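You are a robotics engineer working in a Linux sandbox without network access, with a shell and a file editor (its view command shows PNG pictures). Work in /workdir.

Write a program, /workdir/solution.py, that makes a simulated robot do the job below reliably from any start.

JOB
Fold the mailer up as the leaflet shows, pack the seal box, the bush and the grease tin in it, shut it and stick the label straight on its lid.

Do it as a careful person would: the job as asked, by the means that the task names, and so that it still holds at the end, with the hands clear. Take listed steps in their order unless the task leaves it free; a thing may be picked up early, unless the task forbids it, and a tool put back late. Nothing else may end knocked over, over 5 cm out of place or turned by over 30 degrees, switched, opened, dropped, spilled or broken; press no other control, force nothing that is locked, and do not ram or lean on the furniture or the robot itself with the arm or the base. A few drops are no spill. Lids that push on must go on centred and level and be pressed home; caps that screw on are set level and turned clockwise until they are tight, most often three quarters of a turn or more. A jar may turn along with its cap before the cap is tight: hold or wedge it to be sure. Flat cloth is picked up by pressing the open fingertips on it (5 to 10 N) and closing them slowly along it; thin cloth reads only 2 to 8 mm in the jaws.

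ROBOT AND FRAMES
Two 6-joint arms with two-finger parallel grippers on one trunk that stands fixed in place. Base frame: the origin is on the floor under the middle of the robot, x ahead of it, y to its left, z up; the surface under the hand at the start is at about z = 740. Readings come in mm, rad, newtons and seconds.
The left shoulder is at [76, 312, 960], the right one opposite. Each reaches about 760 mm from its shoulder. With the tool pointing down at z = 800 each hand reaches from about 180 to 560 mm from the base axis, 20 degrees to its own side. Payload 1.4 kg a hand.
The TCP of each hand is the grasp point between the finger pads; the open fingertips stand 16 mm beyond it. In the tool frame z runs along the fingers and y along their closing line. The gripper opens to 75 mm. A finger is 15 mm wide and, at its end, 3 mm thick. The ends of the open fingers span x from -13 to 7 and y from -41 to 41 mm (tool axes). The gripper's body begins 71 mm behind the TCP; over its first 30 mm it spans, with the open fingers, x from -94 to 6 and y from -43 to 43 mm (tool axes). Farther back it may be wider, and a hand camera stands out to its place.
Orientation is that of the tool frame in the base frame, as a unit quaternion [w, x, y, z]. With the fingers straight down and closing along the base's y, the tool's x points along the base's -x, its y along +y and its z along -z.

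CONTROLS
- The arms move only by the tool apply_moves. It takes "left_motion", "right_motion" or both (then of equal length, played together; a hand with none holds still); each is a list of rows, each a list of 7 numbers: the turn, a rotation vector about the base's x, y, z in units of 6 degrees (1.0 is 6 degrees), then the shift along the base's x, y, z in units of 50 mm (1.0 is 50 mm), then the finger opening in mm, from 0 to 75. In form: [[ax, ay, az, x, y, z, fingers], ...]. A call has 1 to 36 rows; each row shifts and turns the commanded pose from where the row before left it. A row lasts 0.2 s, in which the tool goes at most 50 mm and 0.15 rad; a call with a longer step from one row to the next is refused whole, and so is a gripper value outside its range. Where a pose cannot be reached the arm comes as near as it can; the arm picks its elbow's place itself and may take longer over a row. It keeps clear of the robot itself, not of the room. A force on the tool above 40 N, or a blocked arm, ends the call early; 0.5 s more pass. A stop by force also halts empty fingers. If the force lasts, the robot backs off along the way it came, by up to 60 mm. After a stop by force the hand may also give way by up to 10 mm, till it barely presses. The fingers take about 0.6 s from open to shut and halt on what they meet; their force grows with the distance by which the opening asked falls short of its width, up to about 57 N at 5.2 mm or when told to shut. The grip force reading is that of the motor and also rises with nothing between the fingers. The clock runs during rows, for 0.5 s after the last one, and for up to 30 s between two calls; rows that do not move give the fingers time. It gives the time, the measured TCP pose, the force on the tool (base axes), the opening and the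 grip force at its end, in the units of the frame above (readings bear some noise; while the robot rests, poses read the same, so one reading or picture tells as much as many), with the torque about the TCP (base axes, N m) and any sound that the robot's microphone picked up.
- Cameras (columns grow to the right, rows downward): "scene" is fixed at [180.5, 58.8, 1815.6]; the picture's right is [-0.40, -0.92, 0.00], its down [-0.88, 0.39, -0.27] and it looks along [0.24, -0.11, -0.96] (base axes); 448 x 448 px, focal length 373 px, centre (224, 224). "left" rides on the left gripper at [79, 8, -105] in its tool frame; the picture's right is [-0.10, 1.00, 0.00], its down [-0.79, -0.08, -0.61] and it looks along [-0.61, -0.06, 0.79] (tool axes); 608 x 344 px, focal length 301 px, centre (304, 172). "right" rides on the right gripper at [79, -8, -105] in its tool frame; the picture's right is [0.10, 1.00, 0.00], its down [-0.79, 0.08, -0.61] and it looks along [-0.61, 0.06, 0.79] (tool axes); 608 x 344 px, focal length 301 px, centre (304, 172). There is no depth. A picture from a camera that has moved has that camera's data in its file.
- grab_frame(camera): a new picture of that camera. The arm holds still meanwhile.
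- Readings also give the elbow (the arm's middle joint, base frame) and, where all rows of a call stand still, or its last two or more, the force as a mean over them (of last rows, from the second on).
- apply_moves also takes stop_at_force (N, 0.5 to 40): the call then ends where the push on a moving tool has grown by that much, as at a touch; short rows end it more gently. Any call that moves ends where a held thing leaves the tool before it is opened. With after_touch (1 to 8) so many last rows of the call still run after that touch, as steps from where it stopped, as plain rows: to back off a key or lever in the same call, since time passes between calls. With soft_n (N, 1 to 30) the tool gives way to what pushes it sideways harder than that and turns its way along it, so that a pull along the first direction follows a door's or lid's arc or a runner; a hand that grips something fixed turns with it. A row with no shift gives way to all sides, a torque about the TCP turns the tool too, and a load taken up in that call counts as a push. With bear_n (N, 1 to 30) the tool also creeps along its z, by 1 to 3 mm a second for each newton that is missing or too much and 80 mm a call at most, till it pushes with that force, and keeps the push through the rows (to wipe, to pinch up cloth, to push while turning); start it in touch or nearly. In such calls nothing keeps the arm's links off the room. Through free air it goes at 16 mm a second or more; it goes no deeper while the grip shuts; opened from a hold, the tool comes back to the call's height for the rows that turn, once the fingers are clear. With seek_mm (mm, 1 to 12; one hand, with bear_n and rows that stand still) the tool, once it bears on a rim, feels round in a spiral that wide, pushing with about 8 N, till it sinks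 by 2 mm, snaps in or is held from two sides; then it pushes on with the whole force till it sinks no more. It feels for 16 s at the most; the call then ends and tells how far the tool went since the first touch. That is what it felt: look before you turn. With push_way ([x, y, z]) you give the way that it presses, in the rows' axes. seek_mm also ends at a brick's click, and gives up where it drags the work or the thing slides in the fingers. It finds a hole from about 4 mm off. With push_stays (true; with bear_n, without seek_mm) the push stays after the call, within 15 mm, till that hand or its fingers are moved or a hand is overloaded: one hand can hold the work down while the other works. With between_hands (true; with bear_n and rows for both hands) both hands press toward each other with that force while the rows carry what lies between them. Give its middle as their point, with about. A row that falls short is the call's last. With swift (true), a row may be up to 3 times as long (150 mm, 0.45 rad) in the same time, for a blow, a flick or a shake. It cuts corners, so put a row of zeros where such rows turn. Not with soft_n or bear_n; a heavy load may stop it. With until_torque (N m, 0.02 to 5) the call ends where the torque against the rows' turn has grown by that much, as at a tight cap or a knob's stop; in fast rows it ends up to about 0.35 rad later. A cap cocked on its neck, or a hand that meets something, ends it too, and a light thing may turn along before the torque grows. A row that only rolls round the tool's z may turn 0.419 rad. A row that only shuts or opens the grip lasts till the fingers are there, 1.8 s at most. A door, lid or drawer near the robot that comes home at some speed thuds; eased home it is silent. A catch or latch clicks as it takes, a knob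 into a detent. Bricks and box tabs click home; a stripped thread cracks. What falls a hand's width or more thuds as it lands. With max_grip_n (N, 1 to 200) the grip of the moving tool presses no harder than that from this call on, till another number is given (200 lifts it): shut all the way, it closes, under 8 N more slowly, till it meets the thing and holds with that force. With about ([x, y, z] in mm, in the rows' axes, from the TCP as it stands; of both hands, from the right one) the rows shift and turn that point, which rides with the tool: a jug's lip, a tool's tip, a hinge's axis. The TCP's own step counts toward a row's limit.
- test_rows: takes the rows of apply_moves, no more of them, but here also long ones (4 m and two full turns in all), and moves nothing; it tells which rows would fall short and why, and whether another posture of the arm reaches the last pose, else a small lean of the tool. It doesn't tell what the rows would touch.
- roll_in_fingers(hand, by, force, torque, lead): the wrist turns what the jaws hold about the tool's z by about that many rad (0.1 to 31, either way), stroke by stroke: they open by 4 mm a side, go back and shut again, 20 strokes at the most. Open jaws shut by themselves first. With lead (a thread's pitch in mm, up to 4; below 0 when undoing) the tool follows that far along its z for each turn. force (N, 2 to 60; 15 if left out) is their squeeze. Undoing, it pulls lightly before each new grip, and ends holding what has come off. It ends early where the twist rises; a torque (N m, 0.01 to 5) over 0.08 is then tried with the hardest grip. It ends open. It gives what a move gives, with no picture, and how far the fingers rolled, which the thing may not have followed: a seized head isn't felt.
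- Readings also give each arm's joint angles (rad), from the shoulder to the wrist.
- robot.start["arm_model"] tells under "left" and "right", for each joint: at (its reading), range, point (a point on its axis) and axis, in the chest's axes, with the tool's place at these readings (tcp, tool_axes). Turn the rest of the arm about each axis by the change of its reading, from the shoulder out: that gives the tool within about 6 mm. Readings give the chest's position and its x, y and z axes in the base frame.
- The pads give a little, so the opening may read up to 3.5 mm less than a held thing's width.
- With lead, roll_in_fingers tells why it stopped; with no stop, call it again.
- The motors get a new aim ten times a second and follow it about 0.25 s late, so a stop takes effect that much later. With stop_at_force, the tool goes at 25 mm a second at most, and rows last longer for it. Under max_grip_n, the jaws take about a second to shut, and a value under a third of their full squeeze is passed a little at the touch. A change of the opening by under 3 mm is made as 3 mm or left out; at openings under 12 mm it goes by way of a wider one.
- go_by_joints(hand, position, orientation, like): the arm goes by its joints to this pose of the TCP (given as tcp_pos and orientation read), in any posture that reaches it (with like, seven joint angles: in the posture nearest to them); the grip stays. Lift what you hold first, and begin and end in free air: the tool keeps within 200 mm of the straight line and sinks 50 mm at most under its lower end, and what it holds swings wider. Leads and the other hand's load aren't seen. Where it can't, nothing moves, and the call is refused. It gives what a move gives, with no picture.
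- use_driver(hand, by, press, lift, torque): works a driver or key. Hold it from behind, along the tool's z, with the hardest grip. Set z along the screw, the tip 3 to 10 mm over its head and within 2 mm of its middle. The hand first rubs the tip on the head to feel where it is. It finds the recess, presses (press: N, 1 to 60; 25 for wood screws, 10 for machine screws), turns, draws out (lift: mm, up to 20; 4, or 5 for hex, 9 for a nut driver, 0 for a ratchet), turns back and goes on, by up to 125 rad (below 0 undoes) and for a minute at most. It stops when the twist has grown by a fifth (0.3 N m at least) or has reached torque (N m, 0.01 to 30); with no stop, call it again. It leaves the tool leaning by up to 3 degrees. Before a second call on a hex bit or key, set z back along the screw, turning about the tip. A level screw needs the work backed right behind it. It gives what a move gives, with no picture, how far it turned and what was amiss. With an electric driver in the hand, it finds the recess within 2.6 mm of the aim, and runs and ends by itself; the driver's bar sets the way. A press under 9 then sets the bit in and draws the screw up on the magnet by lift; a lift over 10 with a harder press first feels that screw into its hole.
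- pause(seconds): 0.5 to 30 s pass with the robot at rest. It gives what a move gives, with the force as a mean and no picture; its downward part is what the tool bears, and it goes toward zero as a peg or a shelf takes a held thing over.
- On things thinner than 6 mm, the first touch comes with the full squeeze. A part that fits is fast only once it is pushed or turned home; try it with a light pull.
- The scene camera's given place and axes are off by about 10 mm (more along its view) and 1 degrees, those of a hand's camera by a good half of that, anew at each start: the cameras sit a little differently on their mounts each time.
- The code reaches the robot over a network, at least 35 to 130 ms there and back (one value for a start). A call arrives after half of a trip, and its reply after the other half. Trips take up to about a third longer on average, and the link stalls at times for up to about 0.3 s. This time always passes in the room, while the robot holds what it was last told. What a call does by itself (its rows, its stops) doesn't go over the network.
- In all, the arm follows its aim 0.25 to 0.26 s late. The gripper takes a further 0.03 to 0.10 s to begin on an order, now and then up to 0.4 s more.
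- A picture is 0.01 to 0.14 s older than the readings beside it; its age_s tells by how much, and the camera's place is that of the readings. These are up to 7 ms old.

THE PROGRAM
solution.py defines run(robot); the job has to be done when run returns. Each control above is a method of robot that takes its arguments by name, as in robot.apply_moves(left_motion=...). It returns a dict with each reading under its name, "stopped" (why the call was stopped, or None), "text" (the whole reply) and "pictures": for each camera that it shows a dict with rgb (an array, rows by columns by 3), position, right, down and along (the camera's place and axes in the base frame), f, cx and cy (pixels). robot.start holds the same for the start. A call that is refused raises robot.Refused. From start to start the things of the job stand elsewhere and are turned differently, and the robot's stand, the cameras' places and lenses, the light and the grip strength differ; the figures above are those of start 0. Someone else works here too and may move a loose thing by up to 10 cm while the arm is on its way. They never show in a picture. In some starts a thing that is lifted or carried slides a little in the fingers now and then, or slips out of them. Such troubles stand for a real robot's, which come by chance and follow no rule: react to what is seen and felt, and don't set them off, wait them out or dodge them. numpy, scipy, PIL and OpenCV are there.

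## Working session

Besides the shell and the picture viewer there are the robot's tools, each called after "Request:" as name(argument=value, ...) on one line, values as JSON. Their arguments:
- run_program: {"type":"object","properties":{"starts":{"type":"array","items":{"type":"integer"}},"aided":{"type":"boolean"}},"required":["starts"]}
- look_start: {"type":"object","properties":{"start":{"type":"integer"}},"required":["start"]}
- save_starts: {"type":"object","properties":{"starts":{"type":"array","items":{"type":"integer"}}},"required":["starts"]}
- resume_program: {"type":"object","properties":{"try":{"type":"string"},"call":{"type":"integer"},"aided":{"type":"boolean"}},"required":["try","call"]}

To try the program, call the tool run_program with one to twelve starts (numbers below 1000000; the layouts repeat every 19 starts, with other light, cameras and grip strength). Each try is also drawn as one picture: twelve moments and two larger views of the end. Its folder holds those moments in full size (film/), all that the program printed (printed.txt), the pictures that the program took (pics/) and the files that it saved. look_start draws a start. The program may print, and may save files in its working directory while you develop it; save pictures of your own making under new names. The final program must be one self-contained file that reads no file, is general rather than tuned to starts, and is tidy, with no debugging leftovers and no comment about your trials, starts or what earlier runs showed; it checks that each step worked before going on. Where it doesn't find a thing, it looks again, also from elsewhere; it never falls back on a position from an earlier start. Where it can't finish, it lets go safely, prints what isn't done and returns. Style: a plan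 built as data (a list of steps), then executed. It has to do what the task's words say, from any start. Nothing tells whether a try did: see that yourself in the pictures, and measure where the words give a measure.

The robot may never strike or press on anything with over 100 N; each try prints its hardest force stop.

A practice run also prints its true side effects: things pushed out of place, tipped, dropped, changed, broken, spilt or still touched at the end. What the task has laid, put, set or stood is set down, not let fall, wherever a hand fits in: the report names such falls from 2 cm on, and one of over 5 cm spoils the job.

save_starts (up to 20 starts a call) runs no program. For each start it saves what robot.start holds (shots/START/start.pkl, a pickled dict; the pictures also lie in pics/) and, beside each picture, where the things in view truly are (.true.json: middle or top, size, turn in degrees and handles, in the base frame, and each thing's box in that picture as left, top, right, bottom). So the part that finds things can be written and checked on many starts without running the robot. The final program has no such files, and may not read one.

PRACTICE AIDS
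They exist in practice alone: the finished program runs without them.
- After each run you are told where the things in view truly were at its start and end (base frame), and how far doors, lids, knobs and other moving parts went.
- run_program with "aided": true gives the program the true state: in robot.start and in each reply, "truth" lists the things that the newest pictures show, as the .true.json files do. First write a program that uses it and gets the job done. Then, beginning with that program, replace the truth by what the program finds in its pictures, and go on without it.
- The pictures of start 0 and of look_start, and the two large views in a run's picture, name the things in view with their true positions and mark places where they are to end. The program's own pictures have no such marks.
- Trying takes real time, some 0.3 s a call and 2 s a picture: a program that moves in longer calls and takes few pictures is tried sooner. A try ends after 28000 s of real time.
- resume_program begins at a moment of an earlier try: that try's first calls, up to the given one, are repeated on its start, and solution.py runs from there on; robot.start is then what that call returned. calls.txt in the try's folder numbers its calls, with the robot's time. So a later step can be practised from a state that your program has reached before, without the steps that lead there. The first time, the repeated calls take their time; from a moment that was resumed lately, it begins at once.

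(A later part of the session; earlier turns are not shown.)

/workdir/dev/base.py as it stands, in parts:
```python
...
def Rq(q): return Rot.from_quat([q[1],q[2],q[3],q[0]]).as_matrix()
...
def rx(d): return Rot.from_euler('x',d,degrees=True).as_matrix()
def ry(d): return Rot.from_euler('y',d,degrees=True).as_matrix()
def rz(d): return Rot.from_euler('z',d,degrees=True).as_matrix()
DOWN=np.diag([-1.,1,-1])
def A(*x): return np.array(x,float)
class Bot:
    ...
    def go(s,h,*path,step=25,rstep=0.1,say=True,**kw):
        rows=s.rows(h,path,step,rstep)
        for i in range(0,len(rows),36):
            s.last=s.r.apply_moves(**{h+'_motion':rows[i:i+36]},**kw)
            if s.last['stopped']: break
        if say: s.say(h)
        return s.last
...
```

Request:
run_program(starts=[0])

```text
start 0: the program ran to its end; ended at 31 s after 25 calls; force stops 0; side effects: none; picture: runs/003_start0/film.png
truly, at the start (base frame, mm): mailer middle [348.0, -16.0, 741.0], turned -110.0 degrees; seal box middle [540.0, 325.0, 748.0], turned 172.0 degrees; mailer inside top [352.0, -17.0, 743.0], turned -110.0 degrees; bush middle [264.0, 166.0, 749.0], turned 145.0 degrees; grease tin middle [518.0, 163.0, 749.0], turned 98.0 degrees; label middle [491.0, -373.0, 815.0], turned -111.0 degrees; mailer right outer wall middle [307.0, -129.0, 741.0], turned to -0.0 degrees (shut 90.0, open 0.0); mailer right wall top middle [296.0, -160.0, 741.0], turned to 0.0 degrees (shut 90.0, open 0.0); mailer right front ear middle [233.0, -93.0, 741.0], turned to -0.0 degrees (shut 90.0, open 0.0); mailer right back ear middle [388.0, -148.0, 741.0], turned to 0.0 degrees (shut 90.0, open 0.0); mailer front wall middle [270.0, 12.0, 741.0], turned to 0.0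 degrees (shut 90.0, open 0.0); mailer back wall middle [427.0, -44.0, 741.0], turned to -0.0 degrees (shut 90.0, open 0.0); mailer right inner wall middle [285.0, -190.0, 741.0], turned to 0.0 degrees (shut 90.0, open 0.0); mailer right lid wing middle [470.0, -167.0, 741.0], turned to 0.0 degrees (shut 90.0, open 0.0); mailer lid middle [504.0, -71.0, 741.0], turned to -0.0 degrees (shut 90.0, open 0.0); mailer left outer wall middle [389.0, 98.0, 741.0], turned to -0.0 degrees (shut 90.0, open 0.0)
truly, at the end (base frame, mm): mailer middle [348.0, -16.0, 741.0], turned -110.0 degrees; seal box middle [540.0, 325.0, 748.0], turned 172.0 degrees; mailer inside top [352.0, -17.0, 743.0], turned -110.0 degrees; bush middle [264.0, 166.0, 749.0], turned 145.0 degrees; grease tin middle [518.0, 163.0, 749.0], turned 98.0 degrees; label middle [491.0, -373.0, 815.0], turned -111.0 degrees; mailer left front ear middle [308.0, 117.0, 741.0], turned to -0.0 degrees (shut 90.0, open 0.0); mailer front wall middle [270.0, 12.0, 741.0], turned to 0.0 degrees (shut 90.0, open 0.0); mailer left outer wall middle [389.0, 98.0, 741.0], turned to -0.0 degrees (shut 90.0, open 0.0); mailer back wall middle [427.0, -44.0, 741.0], turned to -0.0 degrees (shut 90.0, open 0.0); mailer left wall top middle [400.0, 129.0, 741.0], turned to 0.0 degrees (shut 90.0, open 0.0); mailer left inner wall middle [410.0, 159.0, 741.0], turned to 0.0 degrees (shut 90.0, open 0.0); mailer right outer wall middle [307.0, -129.0, 741.0], turned to -0.0 degrees (shut 90.0, open 0.0); mailer right front ear middle [233.0, -93.0, 741.0], turned to -0.0 degrees (shut 90.0, open 0.0); mailer right back ear middle [388.0, -148.0, 741.0], turned to 0.0 degrees (shut 90.0, open 0.0); mailer left back ear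 middle [463.0, 61.0, 741.0], turned to 0.0 degrees (shut 90.0, open 0.0)
truly, parts that move: mailer right outer wall turns from 90 (shut) to 0 (open) degrees: -0 at the start, -0 to -0 on the way, -0 at the end; mailer right wall top turns from 90 (shut) to 0 (open) degrees: 0 at the start, 0 to 0 on the way, 0 at the end; mailer right front ear turns from 90 (shut) to 0 (open) degrees: -0 at the start, -0 to -0 on the way, -0 at the end; mailer right back ear turns from 90 (shut) to 0 (open) degrees: 0 at the start, 0 to 0 on the way, 0 at the end; mailer front wall turns from 90 (shut) to 0 (open) degrees: 0 at the start, 0 to 0 on the way, 0 at the end; mailer back wall turns from 90 (shut) to 0 (open) degrees: -0 at the start, -0 to -0 on the way, -0 at the end; mailer right inner wall turns from 90 (shut) to 0 (open) degrees: 0 at the start, 0 to 0 on the way, 0 at the end; mailer right lid wing turns from 90 (shut) to 0 (open) degrees: 0 at the start, 0 to 0 on the way, 0 at the end
art0 ['.link', 'solution.py', 'printed.txt', 'pics']
right t 2.5 cmd [520. -30. 960.] err [-4.6  0.9  2.8] rerr [0.7 0.3 0. ] F [-0.7, -0.9, 0.8] w 75.1 None ["right hand out of reach, approached as far as the arm can: row 9 (row 9: the arm can't take that pose from this posture; short by 5.0 mm and 0.0 rad)", "right joints allow a turn about the tool's z of: [0.0, 0.0]"]
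right t 4.1 cmd [ 520. -140.  960.] err [-5.5 -2.2 -3.3] rerr [-0.3  1.  -0.2] F [2.2, 0.7, 0.3] w 75.1 None ["right joints allow a turn about the tool's z of: [1.745, -2.443]"]
right t 5.7 cmd [ 520. -250.  960.] err [-5.7 -2.2 -3.1] rerr [-0.2  1.1 -0.2] F [3.5, -0.4, 0.7] w 75.1 None ["right joints allow a turn about the tool's z of: [1.92, -2.269]"]
right t 7.3 cmd [ 450. -150.  950.] err [-4.5 -2.3  1.9] rerr [-0.2  0.2 -0.1] F [-5.2, -2.8, -1.0] w 75.1 None ["right joints allow a turn about the tool's z of: [1.745, -2.443]"]
right t 9.8 cmd [ 400. -340.  900.] err [-5.3 -0.7 -1.1] rerr [ 0.2  0.9 -0. ] F [0.1, 0.4, -0.4] w 75.1 None ["right joints allow a turn about the tool's z of: [1.92, -2.269]"]
right t 11.8 cmd [ 380. -330.  800.] err [-2.9 -0.9  2. ] rerr [0.4 0.4 0.2] F [0.0, -0.1, 0.9] w 75.1 None ["right joints allow a turn about the tool's z of: [1.745, -2.443]"]
right t 14.0 cmd [ 350. -250.  900.] err [-6.8 -2.5 -0.1] rerr [-0.5  0.3 -0.2] F [-2.7, 0.0, -1.7] w 0.0 None ["right joints allow a turn about the tool's z of: [1.92, -2.269]"]
right t 14.8 cmd [ 350. -250.  900.] err [-6.4 -2.9 -0.1] rerr [-0.5  0.3 -0.2] F [-0.7, 0.2, 0.0] w 0.0 None ["right joints allow a turn about the tool's z of: [1.92, -2.269]"]
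right t 17.4 cmd [350. -20. 900.] err [-4.7 -2.1  1.3] rerr [-0.1  0.1  0.2] F [-2.3, -2.2, -1.4] w 0.0 None ["right joints allow a turn about the tool's z of: [1.222, -2.793]"]
left t 21.7 cmd [330. 130. 900.] err [-0.5  0.   0.5] rerr [0.3 0.2 0.5] F [0.9, 0.1, 0.2] w 75.1 None ["left joints allow a turn about the tool's z of: [0.873, -3.316]"]
right t 25.5 cmd [350. -20. 900.] err [-6.1 -1.5 -3.6] rerr [-0.9  0.4 -0.5] F [1.5, 0.9, 0.2] w 0.0 None ["right joints allow a turn about the tool's z of: [2.793, -1.222]"]
right t 27.4 cmd [350. -20. 900.] err [-6.7 -2.1 -2.7] rerr [-0.9  0.2 -0.2] F [0.8, 0.3, 0.4] w 74.8 None ["right joints allow a turn about the tool's z of: [2.793, -1.222]"]
right t 31.2 cmd [350. -20. 900.] err [-6.  -1.1 -2.6] rerr [-0.3  0.6  0.6] F [1.9, 0.6, 0.6] w 74.8 None ["right joints allow a turn about the tool's z of: [1.222, -2.793]"]
```

```bash
cd /workdir; cat > dev/sheet.py <<'EOF'
import sys,glob,os
from PIL import Image,ImageDraw
def sheet(files,out,cols=3,scale=1.0,rot=False,crop=None):
    ims=[]
    for f in files:
        im=Image.open(f).convert('RGB')
        if rot and 'scene' not in f: im=im.rotate(180)
        if crop: im=im.crop(crop)
        if scale!=1: im=im.resize((int(im.width*scale),int(im.height*scale)),Image.LANCZOS)
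        ImageDraw.Draw(im).text((3,3),os.path.basename(f),fill=(255,255,0)); ims.append(im)
    w=max(i.width for i in ims);h=max(i.height for i in ims)
    W=Image.new('RGB',(w*min(cols,len(ims)),h*((len(ims)+cols-1)//cols)))
    for k,i in enumerate(ims): W.paste(i,(w*(k%cols),h*(k//cols)))
    W.save(out)
if __name__=='__main__':
    import argparse
    a=argparse.ArgumentParser();a.add_argument('f',nargs='+');a.add_argument('-c',type=int,default=3);a.add_argument('-s',type=float,default=1);a.add_argument('-r',action='store_true');a.add_argument('-o',default='tmp/a.png');a.add_argument('--crop',type=int,nargs=4)
    a=a.parse_args(); sheet(a.f,a.o,a.c,a.s,a.r,a.crop)
EOF
ls runs/003_start0/pics/*.png; python3 dev/sheet.py -r $(ls runs/003_start0/pics/*.png | tail -n +4 | head -11)
```

```text
runs/003_start0/pics/000_left.png
runs/003_start0/pics/000_right.png
runs/003_start0/pics/000_scene.png
runs/003_start0/pics/002_right.png
runs/003_start0/pics/004_right.png
runs/003_start0/pics/007_right.png
runs/003_start0/pics/009_right.png
runs/003_start0/pics/011_right.png
runs/003_start0/pics/014_right.png
runs/003_start0/pics/017_right.png
runs/003_start0/pics/021_left.png
runs/003_start0/pics/024_left.png
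runs/003_start0/pics/026_left.png
runs/003_start0/pics/029_left.png
runs/003_start0/pics/030_scene.png
```

View /workdir/tmp/a.png

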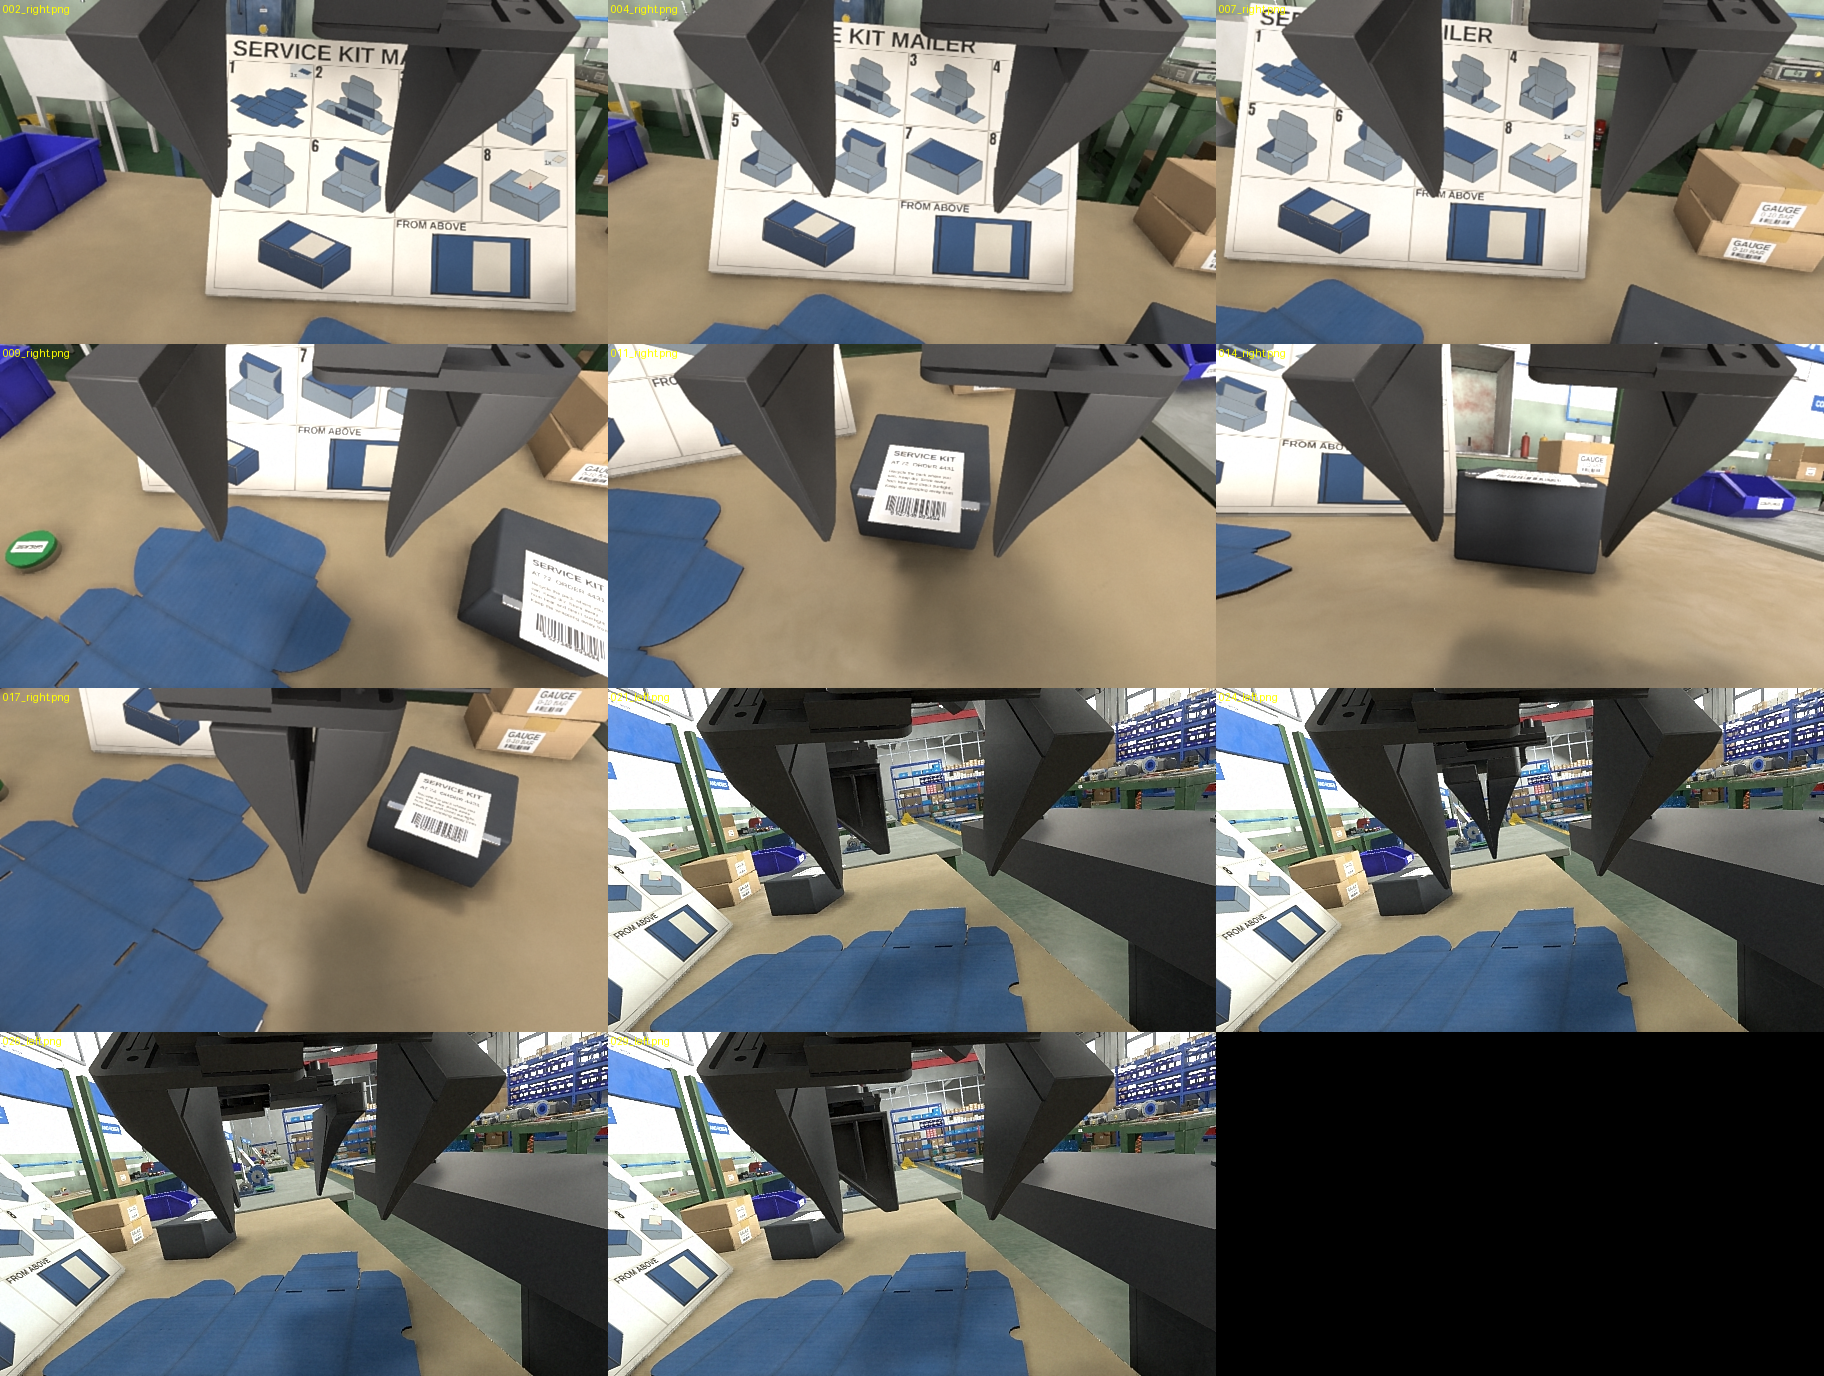

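```bash
cd /workdir; python3 dev/sheet.py -r -c 2 -s 2.4 --crop 100 20 600 320 runs/003_start0/pics/00[24]_right.png;  python3 - <<'EOF'
from PIL import Image
a=Image.open('/workdir/runs/003_start0/pics/002_right.png').rotate(180).crop((200,50,590,310)).resize((1170,780),Image.LANCZOS)
b=Image.open('/workdir/runs/003_start0/pics/004_right.png').rotate(180).crop((100,40,480,300)).resize((1140,780),Image.LANCZOS)
W=Image.new('RGB',(1170,1560));W.paste(a,(0,0));W.paste(b,(0,780));W.save('/workdir/tmp/a.png')
EOF
```

```text
(no output)
```

View /workdir/tmp/a.png

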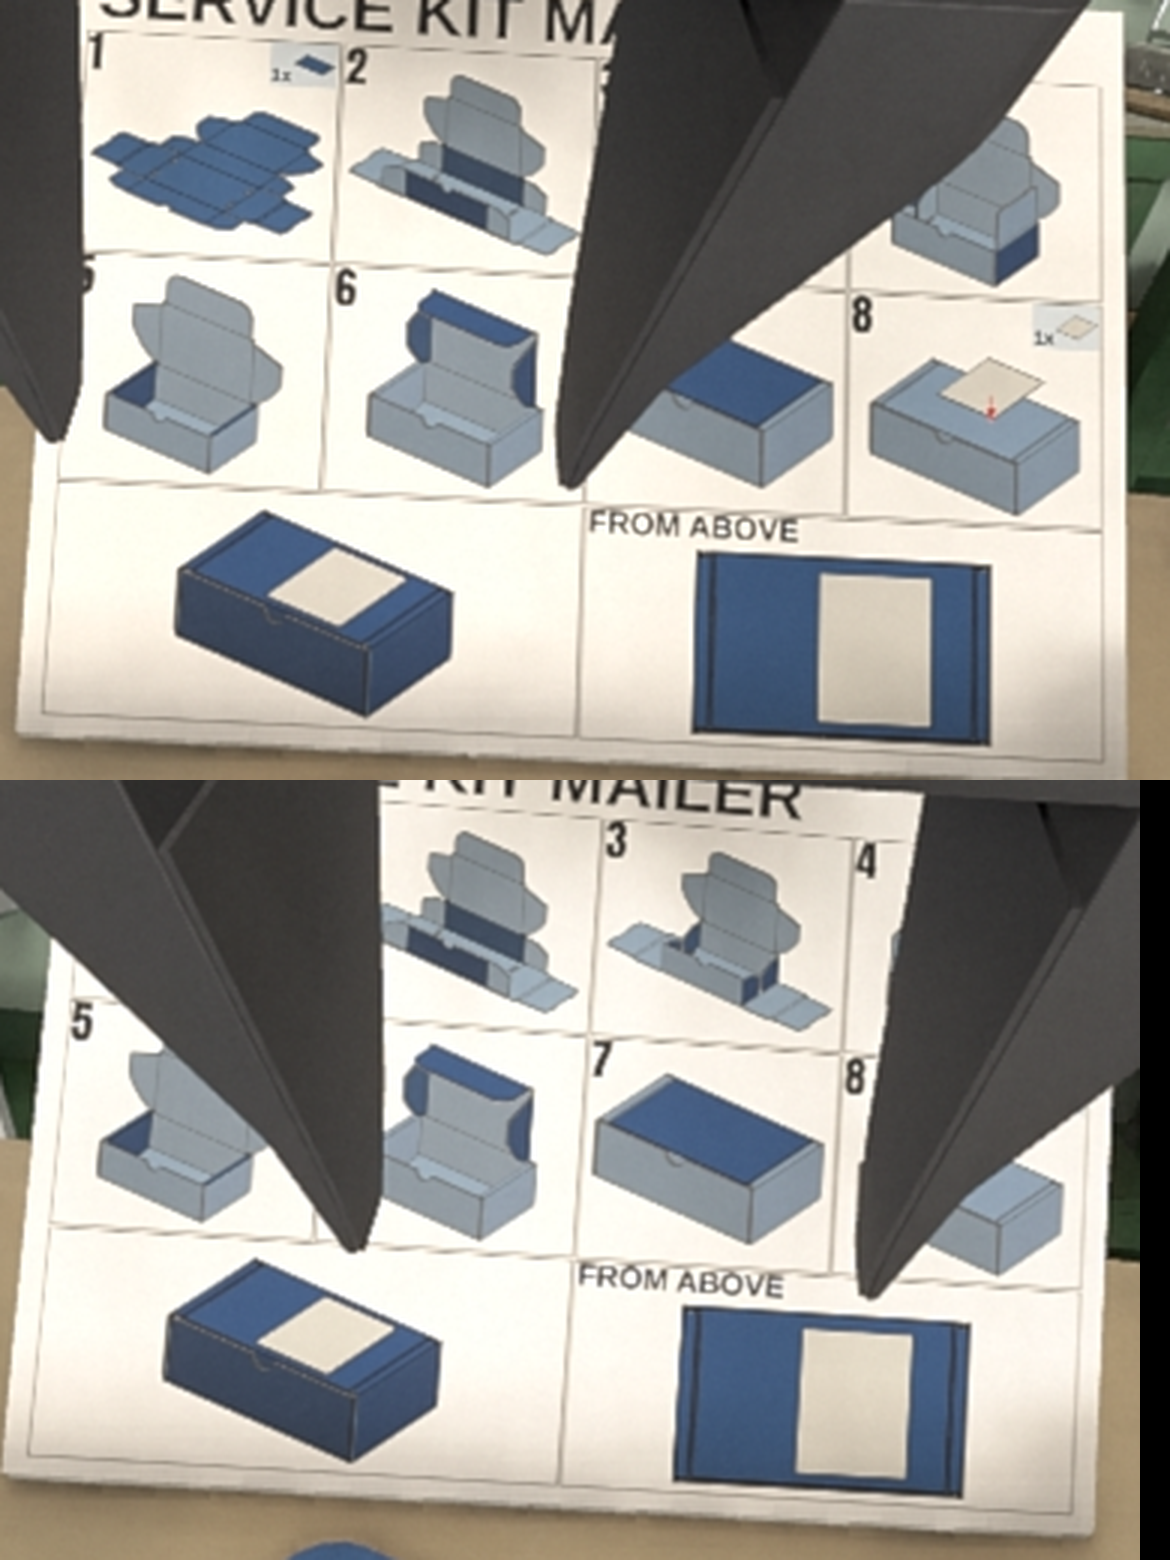

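```bash
cd /workdir; cat > dev/kin0.py <<'EOF'
import pickle,numpy as np
from scipy.spatial.transform import Rotation as Rot
np.set_printoptions(precision=2,suppress=True,linewidth=200)
for i in (0,1,5):
  s=pickle.load(open(f'shots/{i}/start.pkl','rb'))
  for h in('left','right'):
    m=s['arm_model'][h]
    P=np.array(m['point']);Ax=np.array(m['axis']);at=np.array(m['at'])
    tcp=np.array(m['tcp']);T=np.array(m['tool_axes']).T
    tgt=np.array([0,0,0,np.pi/2,0,np.pi/2,0])
    for j in (6,5,4,3,1,0):
        R=Rot.from_rotvec(Ax[j]/np.linalg.norm(Ax[j])*(tgt[j]-at[j])).as_matrix()
        for k in range(j+1,7): P[k]=P[j]+R@(P[k]-P[j]);Ax[k]=R@Ax[k]
        tcp=P[j]+R@(tcp-P[j]);T=R@T
    print(i,h);print(np.c_[P,Ax]);print(tcp,T.round(4).tolist())
    q=s[h+'_orientation'];R=Rot.from_quat([*q[1:],q[0]]).as_matrix();p=s['pictures'][h]
    print('cam',R.T@(p['position']-np.array(s[h+'_tcp_pos'])),(R.T@np.c_[p['right'],p['down'],p['along']]).T.round(4).tolist())
EOF
python3 dev/kin0.py
```

```text
0 left
[[ 60.   300.   -40.9    0.     0.    -1.  ]
 [ 80.   299.93   0.    -0.     1.     0.  ]
 [ 80.   299.93   0.     0.     0.     0.  ]
 [ 80.01 300.01 264.05  -0.     1.    -0.  ]
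 [325.08 300.01 323.98  -0.     1.    -0.  ]
 [399.09 300.05 363.44   0.     0.     1.  ]
 [434.4  300.04 323.88  -1.     0.     0.  ]]
[565.38 300.06 279.87] [[-0.0001, 0.0, 1.0], [-0.0001, 1.0, -0.0], [-1.0, -0.0, -0.0001]]
cam [  79.17    6.94 -104.31] [[-0.0967, 0.9954, 0.0015], [-0.7867, -0.0755, -0.6127], [-0.6097, -0.0603, 0.7903]]
0 right
[[  60.   -300.    -40.9     0.      0.      1.  ]
 [  79.98 -299.96    0.     -0.      1.      0.  ]
 [  79.98 -299.96    0.      0.      0.      0.  ]
 [  80.03 -299.97  264.     -0.      1.      0.  ]
 [ 325.03 -299.94  324.04   -0.      1.      0.  ]
 [ 399.08 -299.93  363.5    -0.     -0.     -1.  ]
 [ 434.33 -299.96  324.02    1.      0.     -0.  ]]
[ 565.33 -300.    280.01] [[-0.0, -0.0001, 1.0], [-0.0001, 1.0, 0.0001], [-1.0, -0.0001, -0.0]]
cam [  79.13   -8.21 -104.79] [[0.0985, 0.9952, 0.002], [-0.7863, 0.079, -0.6129], [-0.61, 0.0588, 0.7902]]
1 left
[[ 60.   300.   -40.9    0.     0.    -1.  ]
 [ 80.06 299.98   0.     0.     1.     0.  ]
 [ 80.06 299.98   0.     0.     0.     0.  ]
 [ 79.93 299.98 263.96   0.     1.    -0.  ]
 [325.04 299.94 323.99   0.     1.    -0.  ]
 [399.05 300.   363.47  -0.     0.     1.  ]
 [434.35 300.03 323.96  -1.    -0.    -0.  ]]
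[565.29 299.98 280.04] [[0.0001, -0.0, 1.0], [0.0, 1.0, 0.0], [-1.0, 0.0, 0.0001]]
cam [  79.58    6.72 -104.38] [[-0.0952, 0.9955, -0.0006], [-0.788, -0.0757, -0.611], [-0.6083, -0.0577, 0.7916]]
1 right
[[  60.   -300.    -40.9     0.      0.      1.  ]
 [  79.96 -299.95    0.     -0.      1.      0.  ]
 [  79.96 -299.95    0.      0.      0.      0.  ]
 [  80.01 -299.98  264.07   -0.      1.      0.  ]
 [ 324.99 -300.02  324.03   -0.      1.      0.  ]
 [ 398.95 -300.07  363.52    0.      0.     -1.  ]
 [ 434.29 -299.96  324.03    1.      0.      0.  ]]
[ 565.26 -300.02  280.12] [[0.0002, -0.0, 1.0], [0.0, 1.0, 0.0], [-1.0, 0.0, 0.0001]]
cam [  79.13   -8.21 -104.89] [[0.0994, 0.995, -0.0014], [-0.7871, 0.0778, -0.6119], [-0.6087, 0.062, 0.791]]
5 left
[[ 60.   300.   -40.9    0.     0.    -1.  ]
 [ 79.98 300.     0.     0.     1.     0.  ]
 [ 79.98 300.     0.     0.     0.     0.  ]
 [ 80.04 299.99 263.96   0.     1.    -0.  ]
 [325.   300.   324.03   0.     1.     0.  ]
 [399.04 300.   363.56  -0.     0.     1.  ]
 [434.3  299.94 324.01  -1.     0.    -0.  ]]
[565.32 299.95 279.97] [[0.0001, 0.0001, 1.0], [0.0, 1.0, -0.0001], [-1.0, 0.0, 0.0001]]
cam [  79.61    6.49 -103.88] [[-0.0987, 0.9951, -0.0011], [-0.7865, -0.0786, -0.6127], [-0.6098, -0.0596, 0.7903]]
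5 right
[[  60.   -300.    -40.9     0.      0.      1.  ]
 [  79.95 -299.96    0.      0.      1.      0.  ]
 [  79.95 -299.96    0.      0.      0.      0.  ]
 [  79.95 -299.99  264.03    0.      1.      0.  ]
 [ 324.99 -299.93  324.04    0.      1.      0.  ]
 [ 398.97 -299.98  363.56    0.     -0.     -1.  ]
 [ 434.29 -300.    324.04    1.     -0.      0.  ]]
[ 565.26 -299.97  280.05] [[0.0, 0.0001, 1.0], [-0.0, 1.0, -0.0], [-1.0, 0.0, 0.0]]
cam [  79.2    -8.07 -104.85] [[0.0963, 0.9954, -0.001], [-0.7876, 0.0756, -0.6116], [-0.6085, 0.0597, 0.7912]]
```

```bash
cd /workdir; cat > dev/kin.py <<'EOF'
SIDE={'left':-1,'right':1}
T0=np.array([[0,0,1.],[0,1,0],[-1,0,0]])
LIM=np.array([[-2.58,2.58],[-1.535,2.059],[-1.535,1.483],[-1.535,1.535],[-1.535,1.535],[-2.059,2.059]])
def _rx(a): c,s=np.cos(a),np.sin(a); return np.array([[1,0,0],[0,c,-s],[0,s,c]])
def _ry(a): c,s=np.cos(a),np.sin(a); return np.array([[c,0,s],[0,1,0],[-s,0,c]])
def _rz(a): c,s=np.cos(a),np.sin(a); return np.array([[c,-s,0],[s,c,0],[0,0,1]])
def canon(h,q):
    s=SIDE[h]; return np.array([s*q[0],q[1],q[3]-np.pi/2,q[4],-s*(q[5]-np.pi/2),s*q[6]])
def uncanon(h,a):
    s=SIDE[h]; return [float(x) for x in (s*a[0],a[1],0,a[2]+np.pi/2,a[3],np.pi/2-s*a[4],s*a[5])]
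def chain(h,a):
    p=np.array([60.,-300*SIDE[h],960]); P=[p]; R=_rz(a[0]); X=[R[:,2]]
    p=p+R@[20,0,0]; P.append(p); X.append(R[:,1]); R=R@_ry(a[1])
    p=p+R@[0,0,264]; P.append(p); X.append(R[:,1]); R=R@_ry(a[2])
    p=p+R@[245,0,60]; P.append(p); X.append(R[:,1]); R=R@_ry(a[3])
    p=p+R@[74,0,0]; P.append(p); X.append(R[:,2]); R=R@_rz(a[4])
    P.append(p); X.append(R[:,0]); R=R@_rx(a[5])
    return p+R@[166.3,0,-44],R@T0,np.array(P),np.array(X)
def fk(h,a): return chain(h,a)[:2]
def ik(h,p,R):
    F=R@T0.T; w=np.asarray(p,float)-F@[166.3,0,-44]-[60,-300*SIDE[h],960]
    a0=np.arctan2(w[1],w[0]); G=_rz(-a0)@F
    a4=np.arcsin(np.clip(G[1,0],-1,1)); ph=np.arctan2(-G[2,0],G[0,0]); a5=np.arctan2(-G[1,2],G[1,1])
    r=np.hypot(w[0],w[1])-20-74*np.cos(ph); z=w[2]+74*np.sin(ph); d=np.hypot(r,z); L=np.hypot(245,60)
    c=(d*d-264**2-L*L)/(2*264*L); e=np.arccos(np.clip(c,-1,1))
    a1=np.arctan2(r,z)-np.arctan2(L*np.sin(e),264+L*np.cos(e)); a2=e-np.arctan2(245,60)
    a=np.array([a0,a1,a2,ph-a1-a2,a4,a5])
    m=min((a-LIM[:,0]).min(),(LIM[:,1]-a).min(),(264+L-d)/150)
    return a,m
EOF
cat > dev/e2.py <<'EOF'
def run(robot):
    b=Bot(robot); log=[]
    m=[t for t in robot.start['truth'] if t['name']=='mailer'][0]
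    c=np.array(m['centre']); yaw=m['yaw']+90; M=rz(yaw)
    rng=np.random.default_rng(int(c[0]))
    def snap(h):
        r=robot.grab_frame(camera=h); log.append((h,{k:v for k,v in b.last.items() if k!='truth'},r['pictures'][h],b.cmd[h]))
    park={'left':((230,470,1000),DOWN),'right':((230,-470,1000),DOWN)}
    b.go('left',park['left'],step=45); 
    for h in('right','left'):
        n=0
        while n<16:
            R=rz(rng.uniform(-100,100))@ry(rng.uniform(-15,45))@rx(rng.uniform(-25,25))@DOWN
            tgt=c+M@A(rng.uniform(-90,90),rng.uniform(-100,170),0)
            al=R@A(-.61,0,.79); cam=tgt-al*rng.uniform(200,340)
            p=cam-R@A(79,0,-105)
            a,mg=ik(h,p,R)
            if mg<0.15 or p[2]<790 or p[0]<230 or p[0]>520 or (p[1]<-230 and p[2]<880) or abs(a[4])>1: continue
            P0,R0=b.cmd[h]; rv=Rot.from_matrix(R@R0.T).as_rotvec()
            if min(ik(h,P0+(p-P0)*t,Rot.from_rotvec(rv*t).as_matrix()@R0)[1] for t in np.linspace(0.1,1,10))<0.08: continue
            b.go(h,(p,R,0),(None,None),step=40,rstep=0.14); snap(h); n+=1
            print(np.degrees(a),np.degrees(canon(h,b.last[h+'_joint angles'])-a))
        b.go(h,((300,-100*SIDE[h],930),DOWN),park[h],step=45)
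    pickle.dump((m,robot.start['pictures']['scene'],log),open('log.pkl','wb'))
EOF
cat dev/base.py dev/kin.py dev/e2.py > solution.py; python3 - <<'EOF'
exec(open('/workdir/solution.py').read())
s=pickle.load(open('/workdir/shots/3/start.pkl','rb'))
for h in SIDE:
    a=canon(h,s[h+'_joint angles']);p,R=fk(h,a);print(p,s[h+'_tcp_pos'],np.degrees(Rot.from_matrix(R.T@Rq(s[h+'_orientation'])).as_rotvec()));print(np.degrees(a),np.degrees(ik(h,p,R)[0]))
    a=A(.3,.2,.1,.5,.6,.7);print(np.degrees(ik(h,*fk(h,a))[0]-a))
EOF
```

```text
[283.5 277.  990.8] [283.4, 276.9, 991.0] [0. 0. 0.]
[-5.1 -1.  13.1 77.7  0.3 -5.1] [-5.1 -1.  13.1 77.7  0.3 -5.1]
[-0. -0. -0.  0.  0. -0.]
[273.   26.3 956.4] [273.3, 26.2, 956.0] [ 0.  0. -0.]
[ 51.9  32.4 -21.8  78.9  -0.3  51.7] [ 51.9  32.4 -21.8  78.9  -0.3  51.7]
[-0. -0. -0.  0.  0. -0.]
```

Request:
run_program(starts=[0,18], aided=true)

```text
start 0: the program ran to its end; ended at 95 s after 67 calls; force stops 0; side effects: none; picture: runs/004_start0/film.png
truly, at the start (base frame, mm): mailer middle [348.0, -16.0, 741.0], turned -110.0 degrees; seal box middle [540.0, 325.0, 748.0], turned 172.0 degrees; mailer inside top [352.0, -17.0, 743.0], turned -110.0 degrees; bush middle [264.0, 166.0, 749.0], turned 145.0 degrees; grease tin middle [518.0, 163.0, 749.0], turned 98.0 degrees; label middle [491.0, -373.0, 815.0], turned -111.0 degrees; mailer right outer wall middle [307.0, -129.0, 741.0], turned to -0.0 degrees (shut 90.0, open 0.0); mailer right wall top middle [296.0, -160.0, 741.0], turned to 0.0 degrees (shut 90.0, open 0.0); mailer right front ear middle [233.0, -93.0, 741.0], turned to -0.0 degrees (shut 90.0, open 0.0); mailer right back ear middle [388.0, -148.0, 741.0], turned to 0.0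 degrees (shut 90.0, open 0.0); mailer front wall middle [270.0, 12.0, 741.0], turned to 0.0 degrees (shut 90.0, open 0.0); mailer back wall middle [427.0, -44.0, 741.0], turned to -0.0 degrees (shut 90.0, open 0.0); mailer right inner wall middle [285.0, -190.0, 741.0], turned to 0.0 degrees (shut 90.0, open 0.0); mailer right lid wing middle [470.0, -167.0, 741.0], turned to 0.0 degrees (shut 90.0, open 0.0); mailer lid middle [504.0, -71.0, 741.0], turned to -0.0 degrees (shut 90.0, open 0.0); mailer left outer wall middle [389.0, 98.0, 741.0], turned to -0.0 degrees (shut 90.0, open 0.0)
truly, at the end (base frame, mm): mailer middle [348.0, -16.0, 741.0], turned -110.0 degrees; seal box middle [540.0, 325.0, 748.0], turned 172.0 degrees; mailer inside top [352.0, -17.0, 743.0], turned -110.0 degrees; bush middle [264.0, 166.0, 749.0], turned 145.0 degrees; grease tin middle [518.0, 163.0, 749.0], turned 98.0 degrees; label middle [491.0, -373.0, 815.0], turned -111.0 degrees; label feeder middle [526.0, -387.0, 777.0], turned -111.0 degrees; mailer right inner wall middle [285.0, -190.0, 741.0], turned to 0.0 degrees (shut 90.0, open 0.0); mailer right wall top middle [296.0, -160.0, 741.0], turned to 0.0 degrees (shut 90.0, open 0.0); mailer right outer wall middle [307.0, -129.0, 741.0], turned to -0.0 degrees (shut 90.0, open 0.0); mailer right back ear middle [388.0, -148.0, 741.0], turned to 0.0 degrees (shut 90.0, open 0.0)
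truly, parts that move: mailer right outer wall turns from 90 (shut) to 0 (open) degrees: -0 at the start, -0 to -0 on the way, -0 at the end; mailer right wall top turns from 90 (shut) to 0 (open) degrees: 0 at the start, 0 to 0 on the way, 0 at the end; mailer right front ear turns from 90 (shut) to 0 (open) degrees: -0 at the start, -0 to -0 on the way, -0 at the end; mailer right back ear turns from 90 (shut) to 0 (open) degrees: 0 at the start, 0 to 0 on the way, 0 at the end; mailer front wall turns from 90 (shut) to 0 (open) degrees: 0 at the start, 0 to 0 on the way, 0 at the end; mailer back wall turns from 90 (shut) to 0 (open) degrees: -0 at the start, -0 to -0 on the way, -0 at the end; mailer right inner wall turns from 90 (shut) to 0 (open) degrees: 0 at the start, 0 to 0 on the way, 0 at the end; mailer right lid wing turns from 90 (shut) to 0 (open) degrees: 0 at the start, 0 to 0 on the way, 0 at the end
he tool's z of: [3.142, -0.873]"]
[-38.8  58.8 -33.2  75.7 -19.3 -60.9] [ 0.1 -0.5  0.4 -0.1  0.2  0.2]
left t 67.3 cmd [318.3  32.7 802.1] err [ 0.1 -1.  -1.7] rerr [0.1 0.4 0.1] F [0.6, -0.2, -0.1] w 0.0 None ["left joints allow a turn about the tool's z of: [2.269, -1.92]"]
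[-40.1  30.   19.4  27.1 -11.5  -6.1] [ 0.   0.7 -0.6  0.4 -0.2 -0.2]
left t 69.0 cmd [244.2  -5.8 817.6] err [-1.7 -0.3  2.7] rerr [-0.5  0.1  0.3] F [-0.3, 0.4, 0.0] w 0.0 None ["left joints allow a turn about the tool's z of: [2.094, -2.094]"]
[-57.1  37.1   3.5  50.3  -3.3  -2. ] [-0.1 -0.7  0.6 -0.1 -0.5 -0.3]
left t 72.1 cmd [263.7 130.8 877.9] err [-1.4 -0.   0.4] rerr [ 0.1  0.  -0.1] F [1.3, -2.2, -0.9] w 0.0 None ["left joints allow a turn about the tool's z of: [3.316, -1.047]"]
[-25.6  -6.1  47.1  32.6 -10.2 -54.2] [-0.2 -0.3  0.2  0.1  0.2 -0. ]
left t 74.4 cmd [365.1  61.9 820.2] err [-0.1  0.3  1.5] rerr [-0.7 -0.   0.4] F [-3.0, 1.8, 0.7] w 0.0 None ["left joints allow a turn about the tool's z of: [2.443, -1.745]"]
[-37.1  42.8  -7.2  55.4   1.9 -15.3] [ 0.3 -0.6  0.6 -0.4 -0.6 -0.2]
left t 76.4 cmd [283.1 176.9 883.4] err [ 0.3 -2.   0. ] rerr [-0.5  0.3  0.3] F [0.2, -1.3, -0.4] w 0.0 None ["left joints allow a turn about the tool's z of: [1.571, -2.618]"]
[-38.2   9.9  27.5  53.8   7.9  24.6] [ 0.1  0.3 -0.4  0.  -0.6 -0.3]
left t 80.4 cmd [381.8  -0.1 872.3] err [ 0.1 -0.  -1.7] rerr [ 0.2  0.3 -0.1] F [1.3, 1.2, -1.0] w 0.0 None ["left joints allow a turn about the tool's z of: [3.84, -0.349]"]
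[-29.   28.2  14.   31.7 -23.5 -93.4] [ 0.   0.4 -0.3  0.4  0.   0.1]
left t 82.0 cmd [309.2  80.7 853.2] err [ 2.2 -3.  -1.7] rerr [-0.5 -0.1  0.3] F [0.1, 0.0, -0.8] w 0.0 None ["left joints allow a turn about the tool's z of: [3.491, -0.873]"]
[-28.5  16.6  28.5  37.4 -11.8 -67. ] [-0.1  0.5 -0.2 -0.8 -0.3 -0.4]
left t 85.7 cmd [380.4 186.2 854.5] err [ 0.6 -5.   1.1] rerr [-0.4 -0.   0.3] F [0.2, 1.2, 0.6] w 0.0 None ["left joints allow a turn about the tool's z of: [1.047, -3.142]"]
[-18.5  27.    9.6  54.7 -13.9  52.1] [-0.5  0.2 -0.5  0.  -0.4 -0.9]
left t 89.9 cmd [322.1  58.5 850.1] err [ 1.9  0.3 -2.4] rerr [ 0.1 -0.1 -0.2] F [0.3, -0.2, -0.2] w 0.0 None ["left joints allow a turn about the tool's z of: [3.84, -0.349]"]
[-30.5  26.3  15.3  51.7 -11.2 -92.5] [ 0.1  0.5 -0.3 -0.3  0.2  0.3]
left t 94.7 cmd [ 230.  470. 1000.] err [-0.9  1.8  1.3] rerr [0.6 0.2 0.5] F [-0.4, -0.6, -1.3] w 0.0 None ["left joints allow a turn about the tool's z of: [1.396, -2.967]"]

start 18: the program ran to its end; ended at 97 s after 67 calls; force stops 0; side effects: none; picture: runs/004_start18/film.png
truly, at the start (base frame, mm): mailer middle [371.0, -14.0, 741.0], turned -95.0 degrees; seal box middle [305.0, 251.0, 748.0], turned 58.0 degrees; mailer inside top [375.0, -14.0, 743.0], turned -95.0 degrees; bush middle [252.0, 155.0, 749.0], turned -147.0 degrees; grease tin middle [412.0, 361.0, 749.0], turned 136.0 degrees; label middle [413.0, -334.0, 815.0], turned -122.0 degrees; mailer right front ear middle [280.0, -118.0, 741.0], turned to -0.0 degrees (shut 90.0, open 0.0); mailer right outer wall middle [361.0, -134.0, 741.0], turned to -0.0 degrees (shut 90.0, open 0.0); mailer right wall top middle [359.0, -166.0, 741.0], turned to 0.0 degrees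 (shut 90.0, open 0.0); mailer right inner wall middle [356.0, -199.0, 741.0], turned to 0.0 degrees (shut 90.0, open 0.0); mailer front wall middle [288.0, -7.0, 741.0], turned to 0.0 degrees (shut 90.0, open 0.0); mailer left front ear middle [298.0, 104.0, 741.0], turned to -0.0 degrees (shut 90.0, open 0.0); mailer right back ear middle [444.0, -131.0, 741.0], turned to 0.0 degrees (shut 90.0, open 0.0); mailer left inner wall middle [386.0, 171.0, 741.0], turned to 0.0 degrees (shut 90.0, open 0.0); mailer left wall top middle [383.0, 139.0, 741.0], turned to 0.0 degrees (shut 90.0, open 0.0); mailer left outer wall middle [381.0, 107.0, 741.0], turned to -0.0 degrees (shut 90.0, open 0.0)
truly, at the end (base frame, mm): mailer middle [371.0, -14.0, 741.0], turned -95.0 degrees; mailer inside top [375.0, -14.0, 743.0], turned -95.0 degrees; bush middle [252.0, 155.0, 749.0], turned -147.0 degrees; grease tin middle [412.0, 361.0, 749.0], turned 136.0 degrees; label middle [413.0, -334.0, 815.0], turned -122.0 degrees; label feeder middle [445.0, -355.0, 777.0], turned -122.0 degrees; mailer right inner wall middle [356.0, -199.0, 741.0], turned to 0.0 degrees (shut 90.0, open 0.0); mailer right wall top middle [359.0, -166.0, 741.0], turned to 0.0 degrees (shut 90.0, open 0.0); mailer left inner wall middle [386.0, 171.0, 741.0], turned to 0.0 degrees (shut 90.0, open 0.0); mailer right front ear middle [280.0, -118.0, 741.0], turned to -0.0 degrees (shut 90.0, open 0.0); mailer right outer wall middle [361.0, -134.0, 741.0], turned to -0.0 degrees (shut 90.0, open 0.0); mailer left wall top middle [383.0, 139.0, 741.0], turned to 0.0 degrees (shut 90.0, open 0.0)
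truly, parts that move: mailer right front ear turns from 90 (shut) to 0 (open) degrees: -0 at the start, -0 to -0 on the way, -0 at the end; mailer right outer wall turns from 90 (shut) to 0 (open) degrees: -0 at the start, -0 to -0 on the way, -0 at the end; mailer right wall top turns from 90 (shut) to 0 (open) degrees: 0 at the start, 0 to 0 on the way, 0 at the end; mailer right inner wall turns from 90 (shut) to 0 (open) degrees: 0 at the start, 0 to 0 on the way, 0 at the end; mailer front wall turns from 90 (shut) to 0 (open) degrees: 0 at the start, 0 to 0 on the way, 0 at the end; mailer left front ear turns from 90 (shut) to 0 (open) degrees: -0 at the start, -0 to -0 on the way, -0 at the end; mailer right back ear turns from 90 (shut) to 0 (open) degrees: 0 at the start, 0 to 0 on the way, 0 at the end; mailer left inner wall turns from 90 (shut) to 0 (open) degrees: 0 at the start, 0 to 0 on the way, 0 at the end
ool's z of: [1.92, -2.269]"]
[-41.6  15.8  18.1  65.1  12.3   9.7] [-0.   0.4 -0.5  0.6 -0.4 -0.2]
left t 68.2 cmd [378.    7.2 801.1] err [0.1 0.9 3.5] rerr [-0.7  0.2  0. ] F [-3.6, 3.2, -0.4] w 0.0 None ["left joints allow a turn about the tool's z of: [2.094, -1.92]"]
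[-50.4  64.3 -38.6  72.5  21.7  -4.3] [ 0.2 -1.1  1.1 -0.5 -0.5  0.2]
left t 70.5 cmd [234.  -65.5 816.4] err [ 0.1  0.7 -1.1] rerr [ 0.4  0.1 -0.1] F [0.2, -0.2, 0.3] w 0.0 None ["left joints allow a turn about the tool's z of: [2.618, -1.222]"]
[-57.4  33.8   9.9  35.1  -6.2 -47.2] [ 0.   0.3 -0.2  0.3  0.1  0.2]
left t 73.5 cmd [362.9 -16.2 831.4] err [-0.1 -0.1  2.9] rerr [-0.3 -0.6 -0.3] F [0.1, -0.1, -0.7] w 0.0 None ["left joints allow a turn about the tool's z of: [4.014, -0.175]"]
[ -32.8   44.2   -5.8   56.2  -21.8 -102.8] [-0.1 -0.7  0.5 -0.4  0.2  0.2]
left t 78.2 cmd [330.1 200.3 851.3] err [-0.3 -1.2  0.1] rerr [0.3 0.5 0.1] F [1.1, -1.2, -1.2] w 0.0 None ["left joints allow a turn about the tool's z of: [1.222, -2.967]"]
[-36.4  21.1  25.2  48.6  18.   43. ] [-0.2  0.6 -0.8  0.9 -0.2 -0.3]
left t 80.8 cmd [390.4 134.5 825.7] err [ 1.  -0.1  5.4] rerr [-0.  -0.3 -0.4] F [-0.7, 0.0, 1.6] w 0.0 None ["left joints allow a turn about the tool's z of: [2.094, -2.094]"]
[-20.8  32.2   9.5  41.5 -12.9  -0.1] [-0.1 -0.5 -0.4  0.8  0.1  0.4]
left t 83.6 cmd [334.4 175.2 860.7] err [ 0.3  1.1 -0.7] rerr [-0.2  0.3  0.5] F [0.9, -0.6, -0.3] w 0.0 None ["left joints allow a turn about the tool's z of: [1.571, -2.793]"]
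[-45.8  28.2  19.6  52.5  33.2  30.7] [ 0.4  0.2 -0.2  0.2 -0.3  0. ]
left t 87.4 cmd [357.  119.3 832. ] err [0.2 0.6 0.2] rerr [ 0.3 -0.  -0.4] F [1.0, -0.2, -0.3] w 0.0 None ["left joints allow a turn about the tool's z of: [3.142, -1.047]"]
[-23.8  21.2  25.   33.3  -3.9 -51.6] [-0.   0.2 -0.3  0.3  0.2  0.4]
left t 89.5 cmd [343.1  50.2 843.7] err [-0.4  1.5  1.7] rerr [ 0.  -0.4 -0.2] F [0.7, -0.3, -0.8] w 0.0 None ["left joints allow a turn about the tool's z of: [4.014, -0.175]"]
[-33.9  27.8  12.1  50.7  -2.2 -99.8] [ 0.1 -0.6  0.4 -0.1  0.2  0.3]
left t 92.9 cmd [336.8 104.5 885.9] err [-1.2  1.1 -0.2] rerr [0.1 0.2 0.1] F [0.3, 0.7, -0.4] w 0.0 None ["left joints allow a turn about the tool's z of: [2.094, -2.094]"]
[-26.3  24.7   7.7  55.3 -19.6   3.9] [ 0.1 -0.1  0.2  0.1  0.  -0. ]
left t 96.7 cmd [ 230.  470. 1000.] err [-0.8  2.8 -1.8] rerr [ 0.5 -0.1  0. ] F [-0.4, -2.1, -0.6] w 0.0 None ["left joints allow a turn about the tool's z of: [1.396, -2.967]"]
```

```bash
cd /workdir; cat > dev/rect.py <<'EOF'
exec(open('/workdir/dev/base.py').read());exec(open('/workdir/dev/kin.py').read())
import cv2,sys
from PIL import Image
m,sc,log=pickle.load(open(sys.argv[1]+'/log.pkl','rb'))
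c=np.array(m['centre']);M=rz(m['yaw'])
S=0.8
u,v=np.meshgrid(np.arange(-240,240,1/S),np.arange(290,-140,-1/S))
P=c+np.stack([u,v,0*u+1.5],-1)@M.T
out=[]
for h,r,p,cmd in log[::2][:15]:
    d=(P-p['position'])@np.c_[p['right'],p['down'],p['along']]
    z=np.maximum(d[...,2],1)
    im=cv2.remap(p['rgb'],(d[...,0]/z*p['f']+p['cx']-.5).astype('f4'),(d[...,1]/z*p['f']+p['cy']-.5).astype('f4'),cv2.INTER_LINEAR)
    for x0,y0,x1,y1 in [(-90.8,-54,90.8,54),(-214,-54,214,54),(-80,113,80,218)]:
        cv2.rectangle(im,(int((x0+240)*S),int((290-y0)*S)),(int((x1+240)*S),int((290-y1)*S)),(255,0,0),1)
    out.append(im)
Image.fromarray(np.vstack([np.hstack(out[i:i+5]) for i in(0,5,10)])).save('tmp/a.png')
EOF
python3 dev/rect.py runs/004_start18
```

```text
(no output)
```

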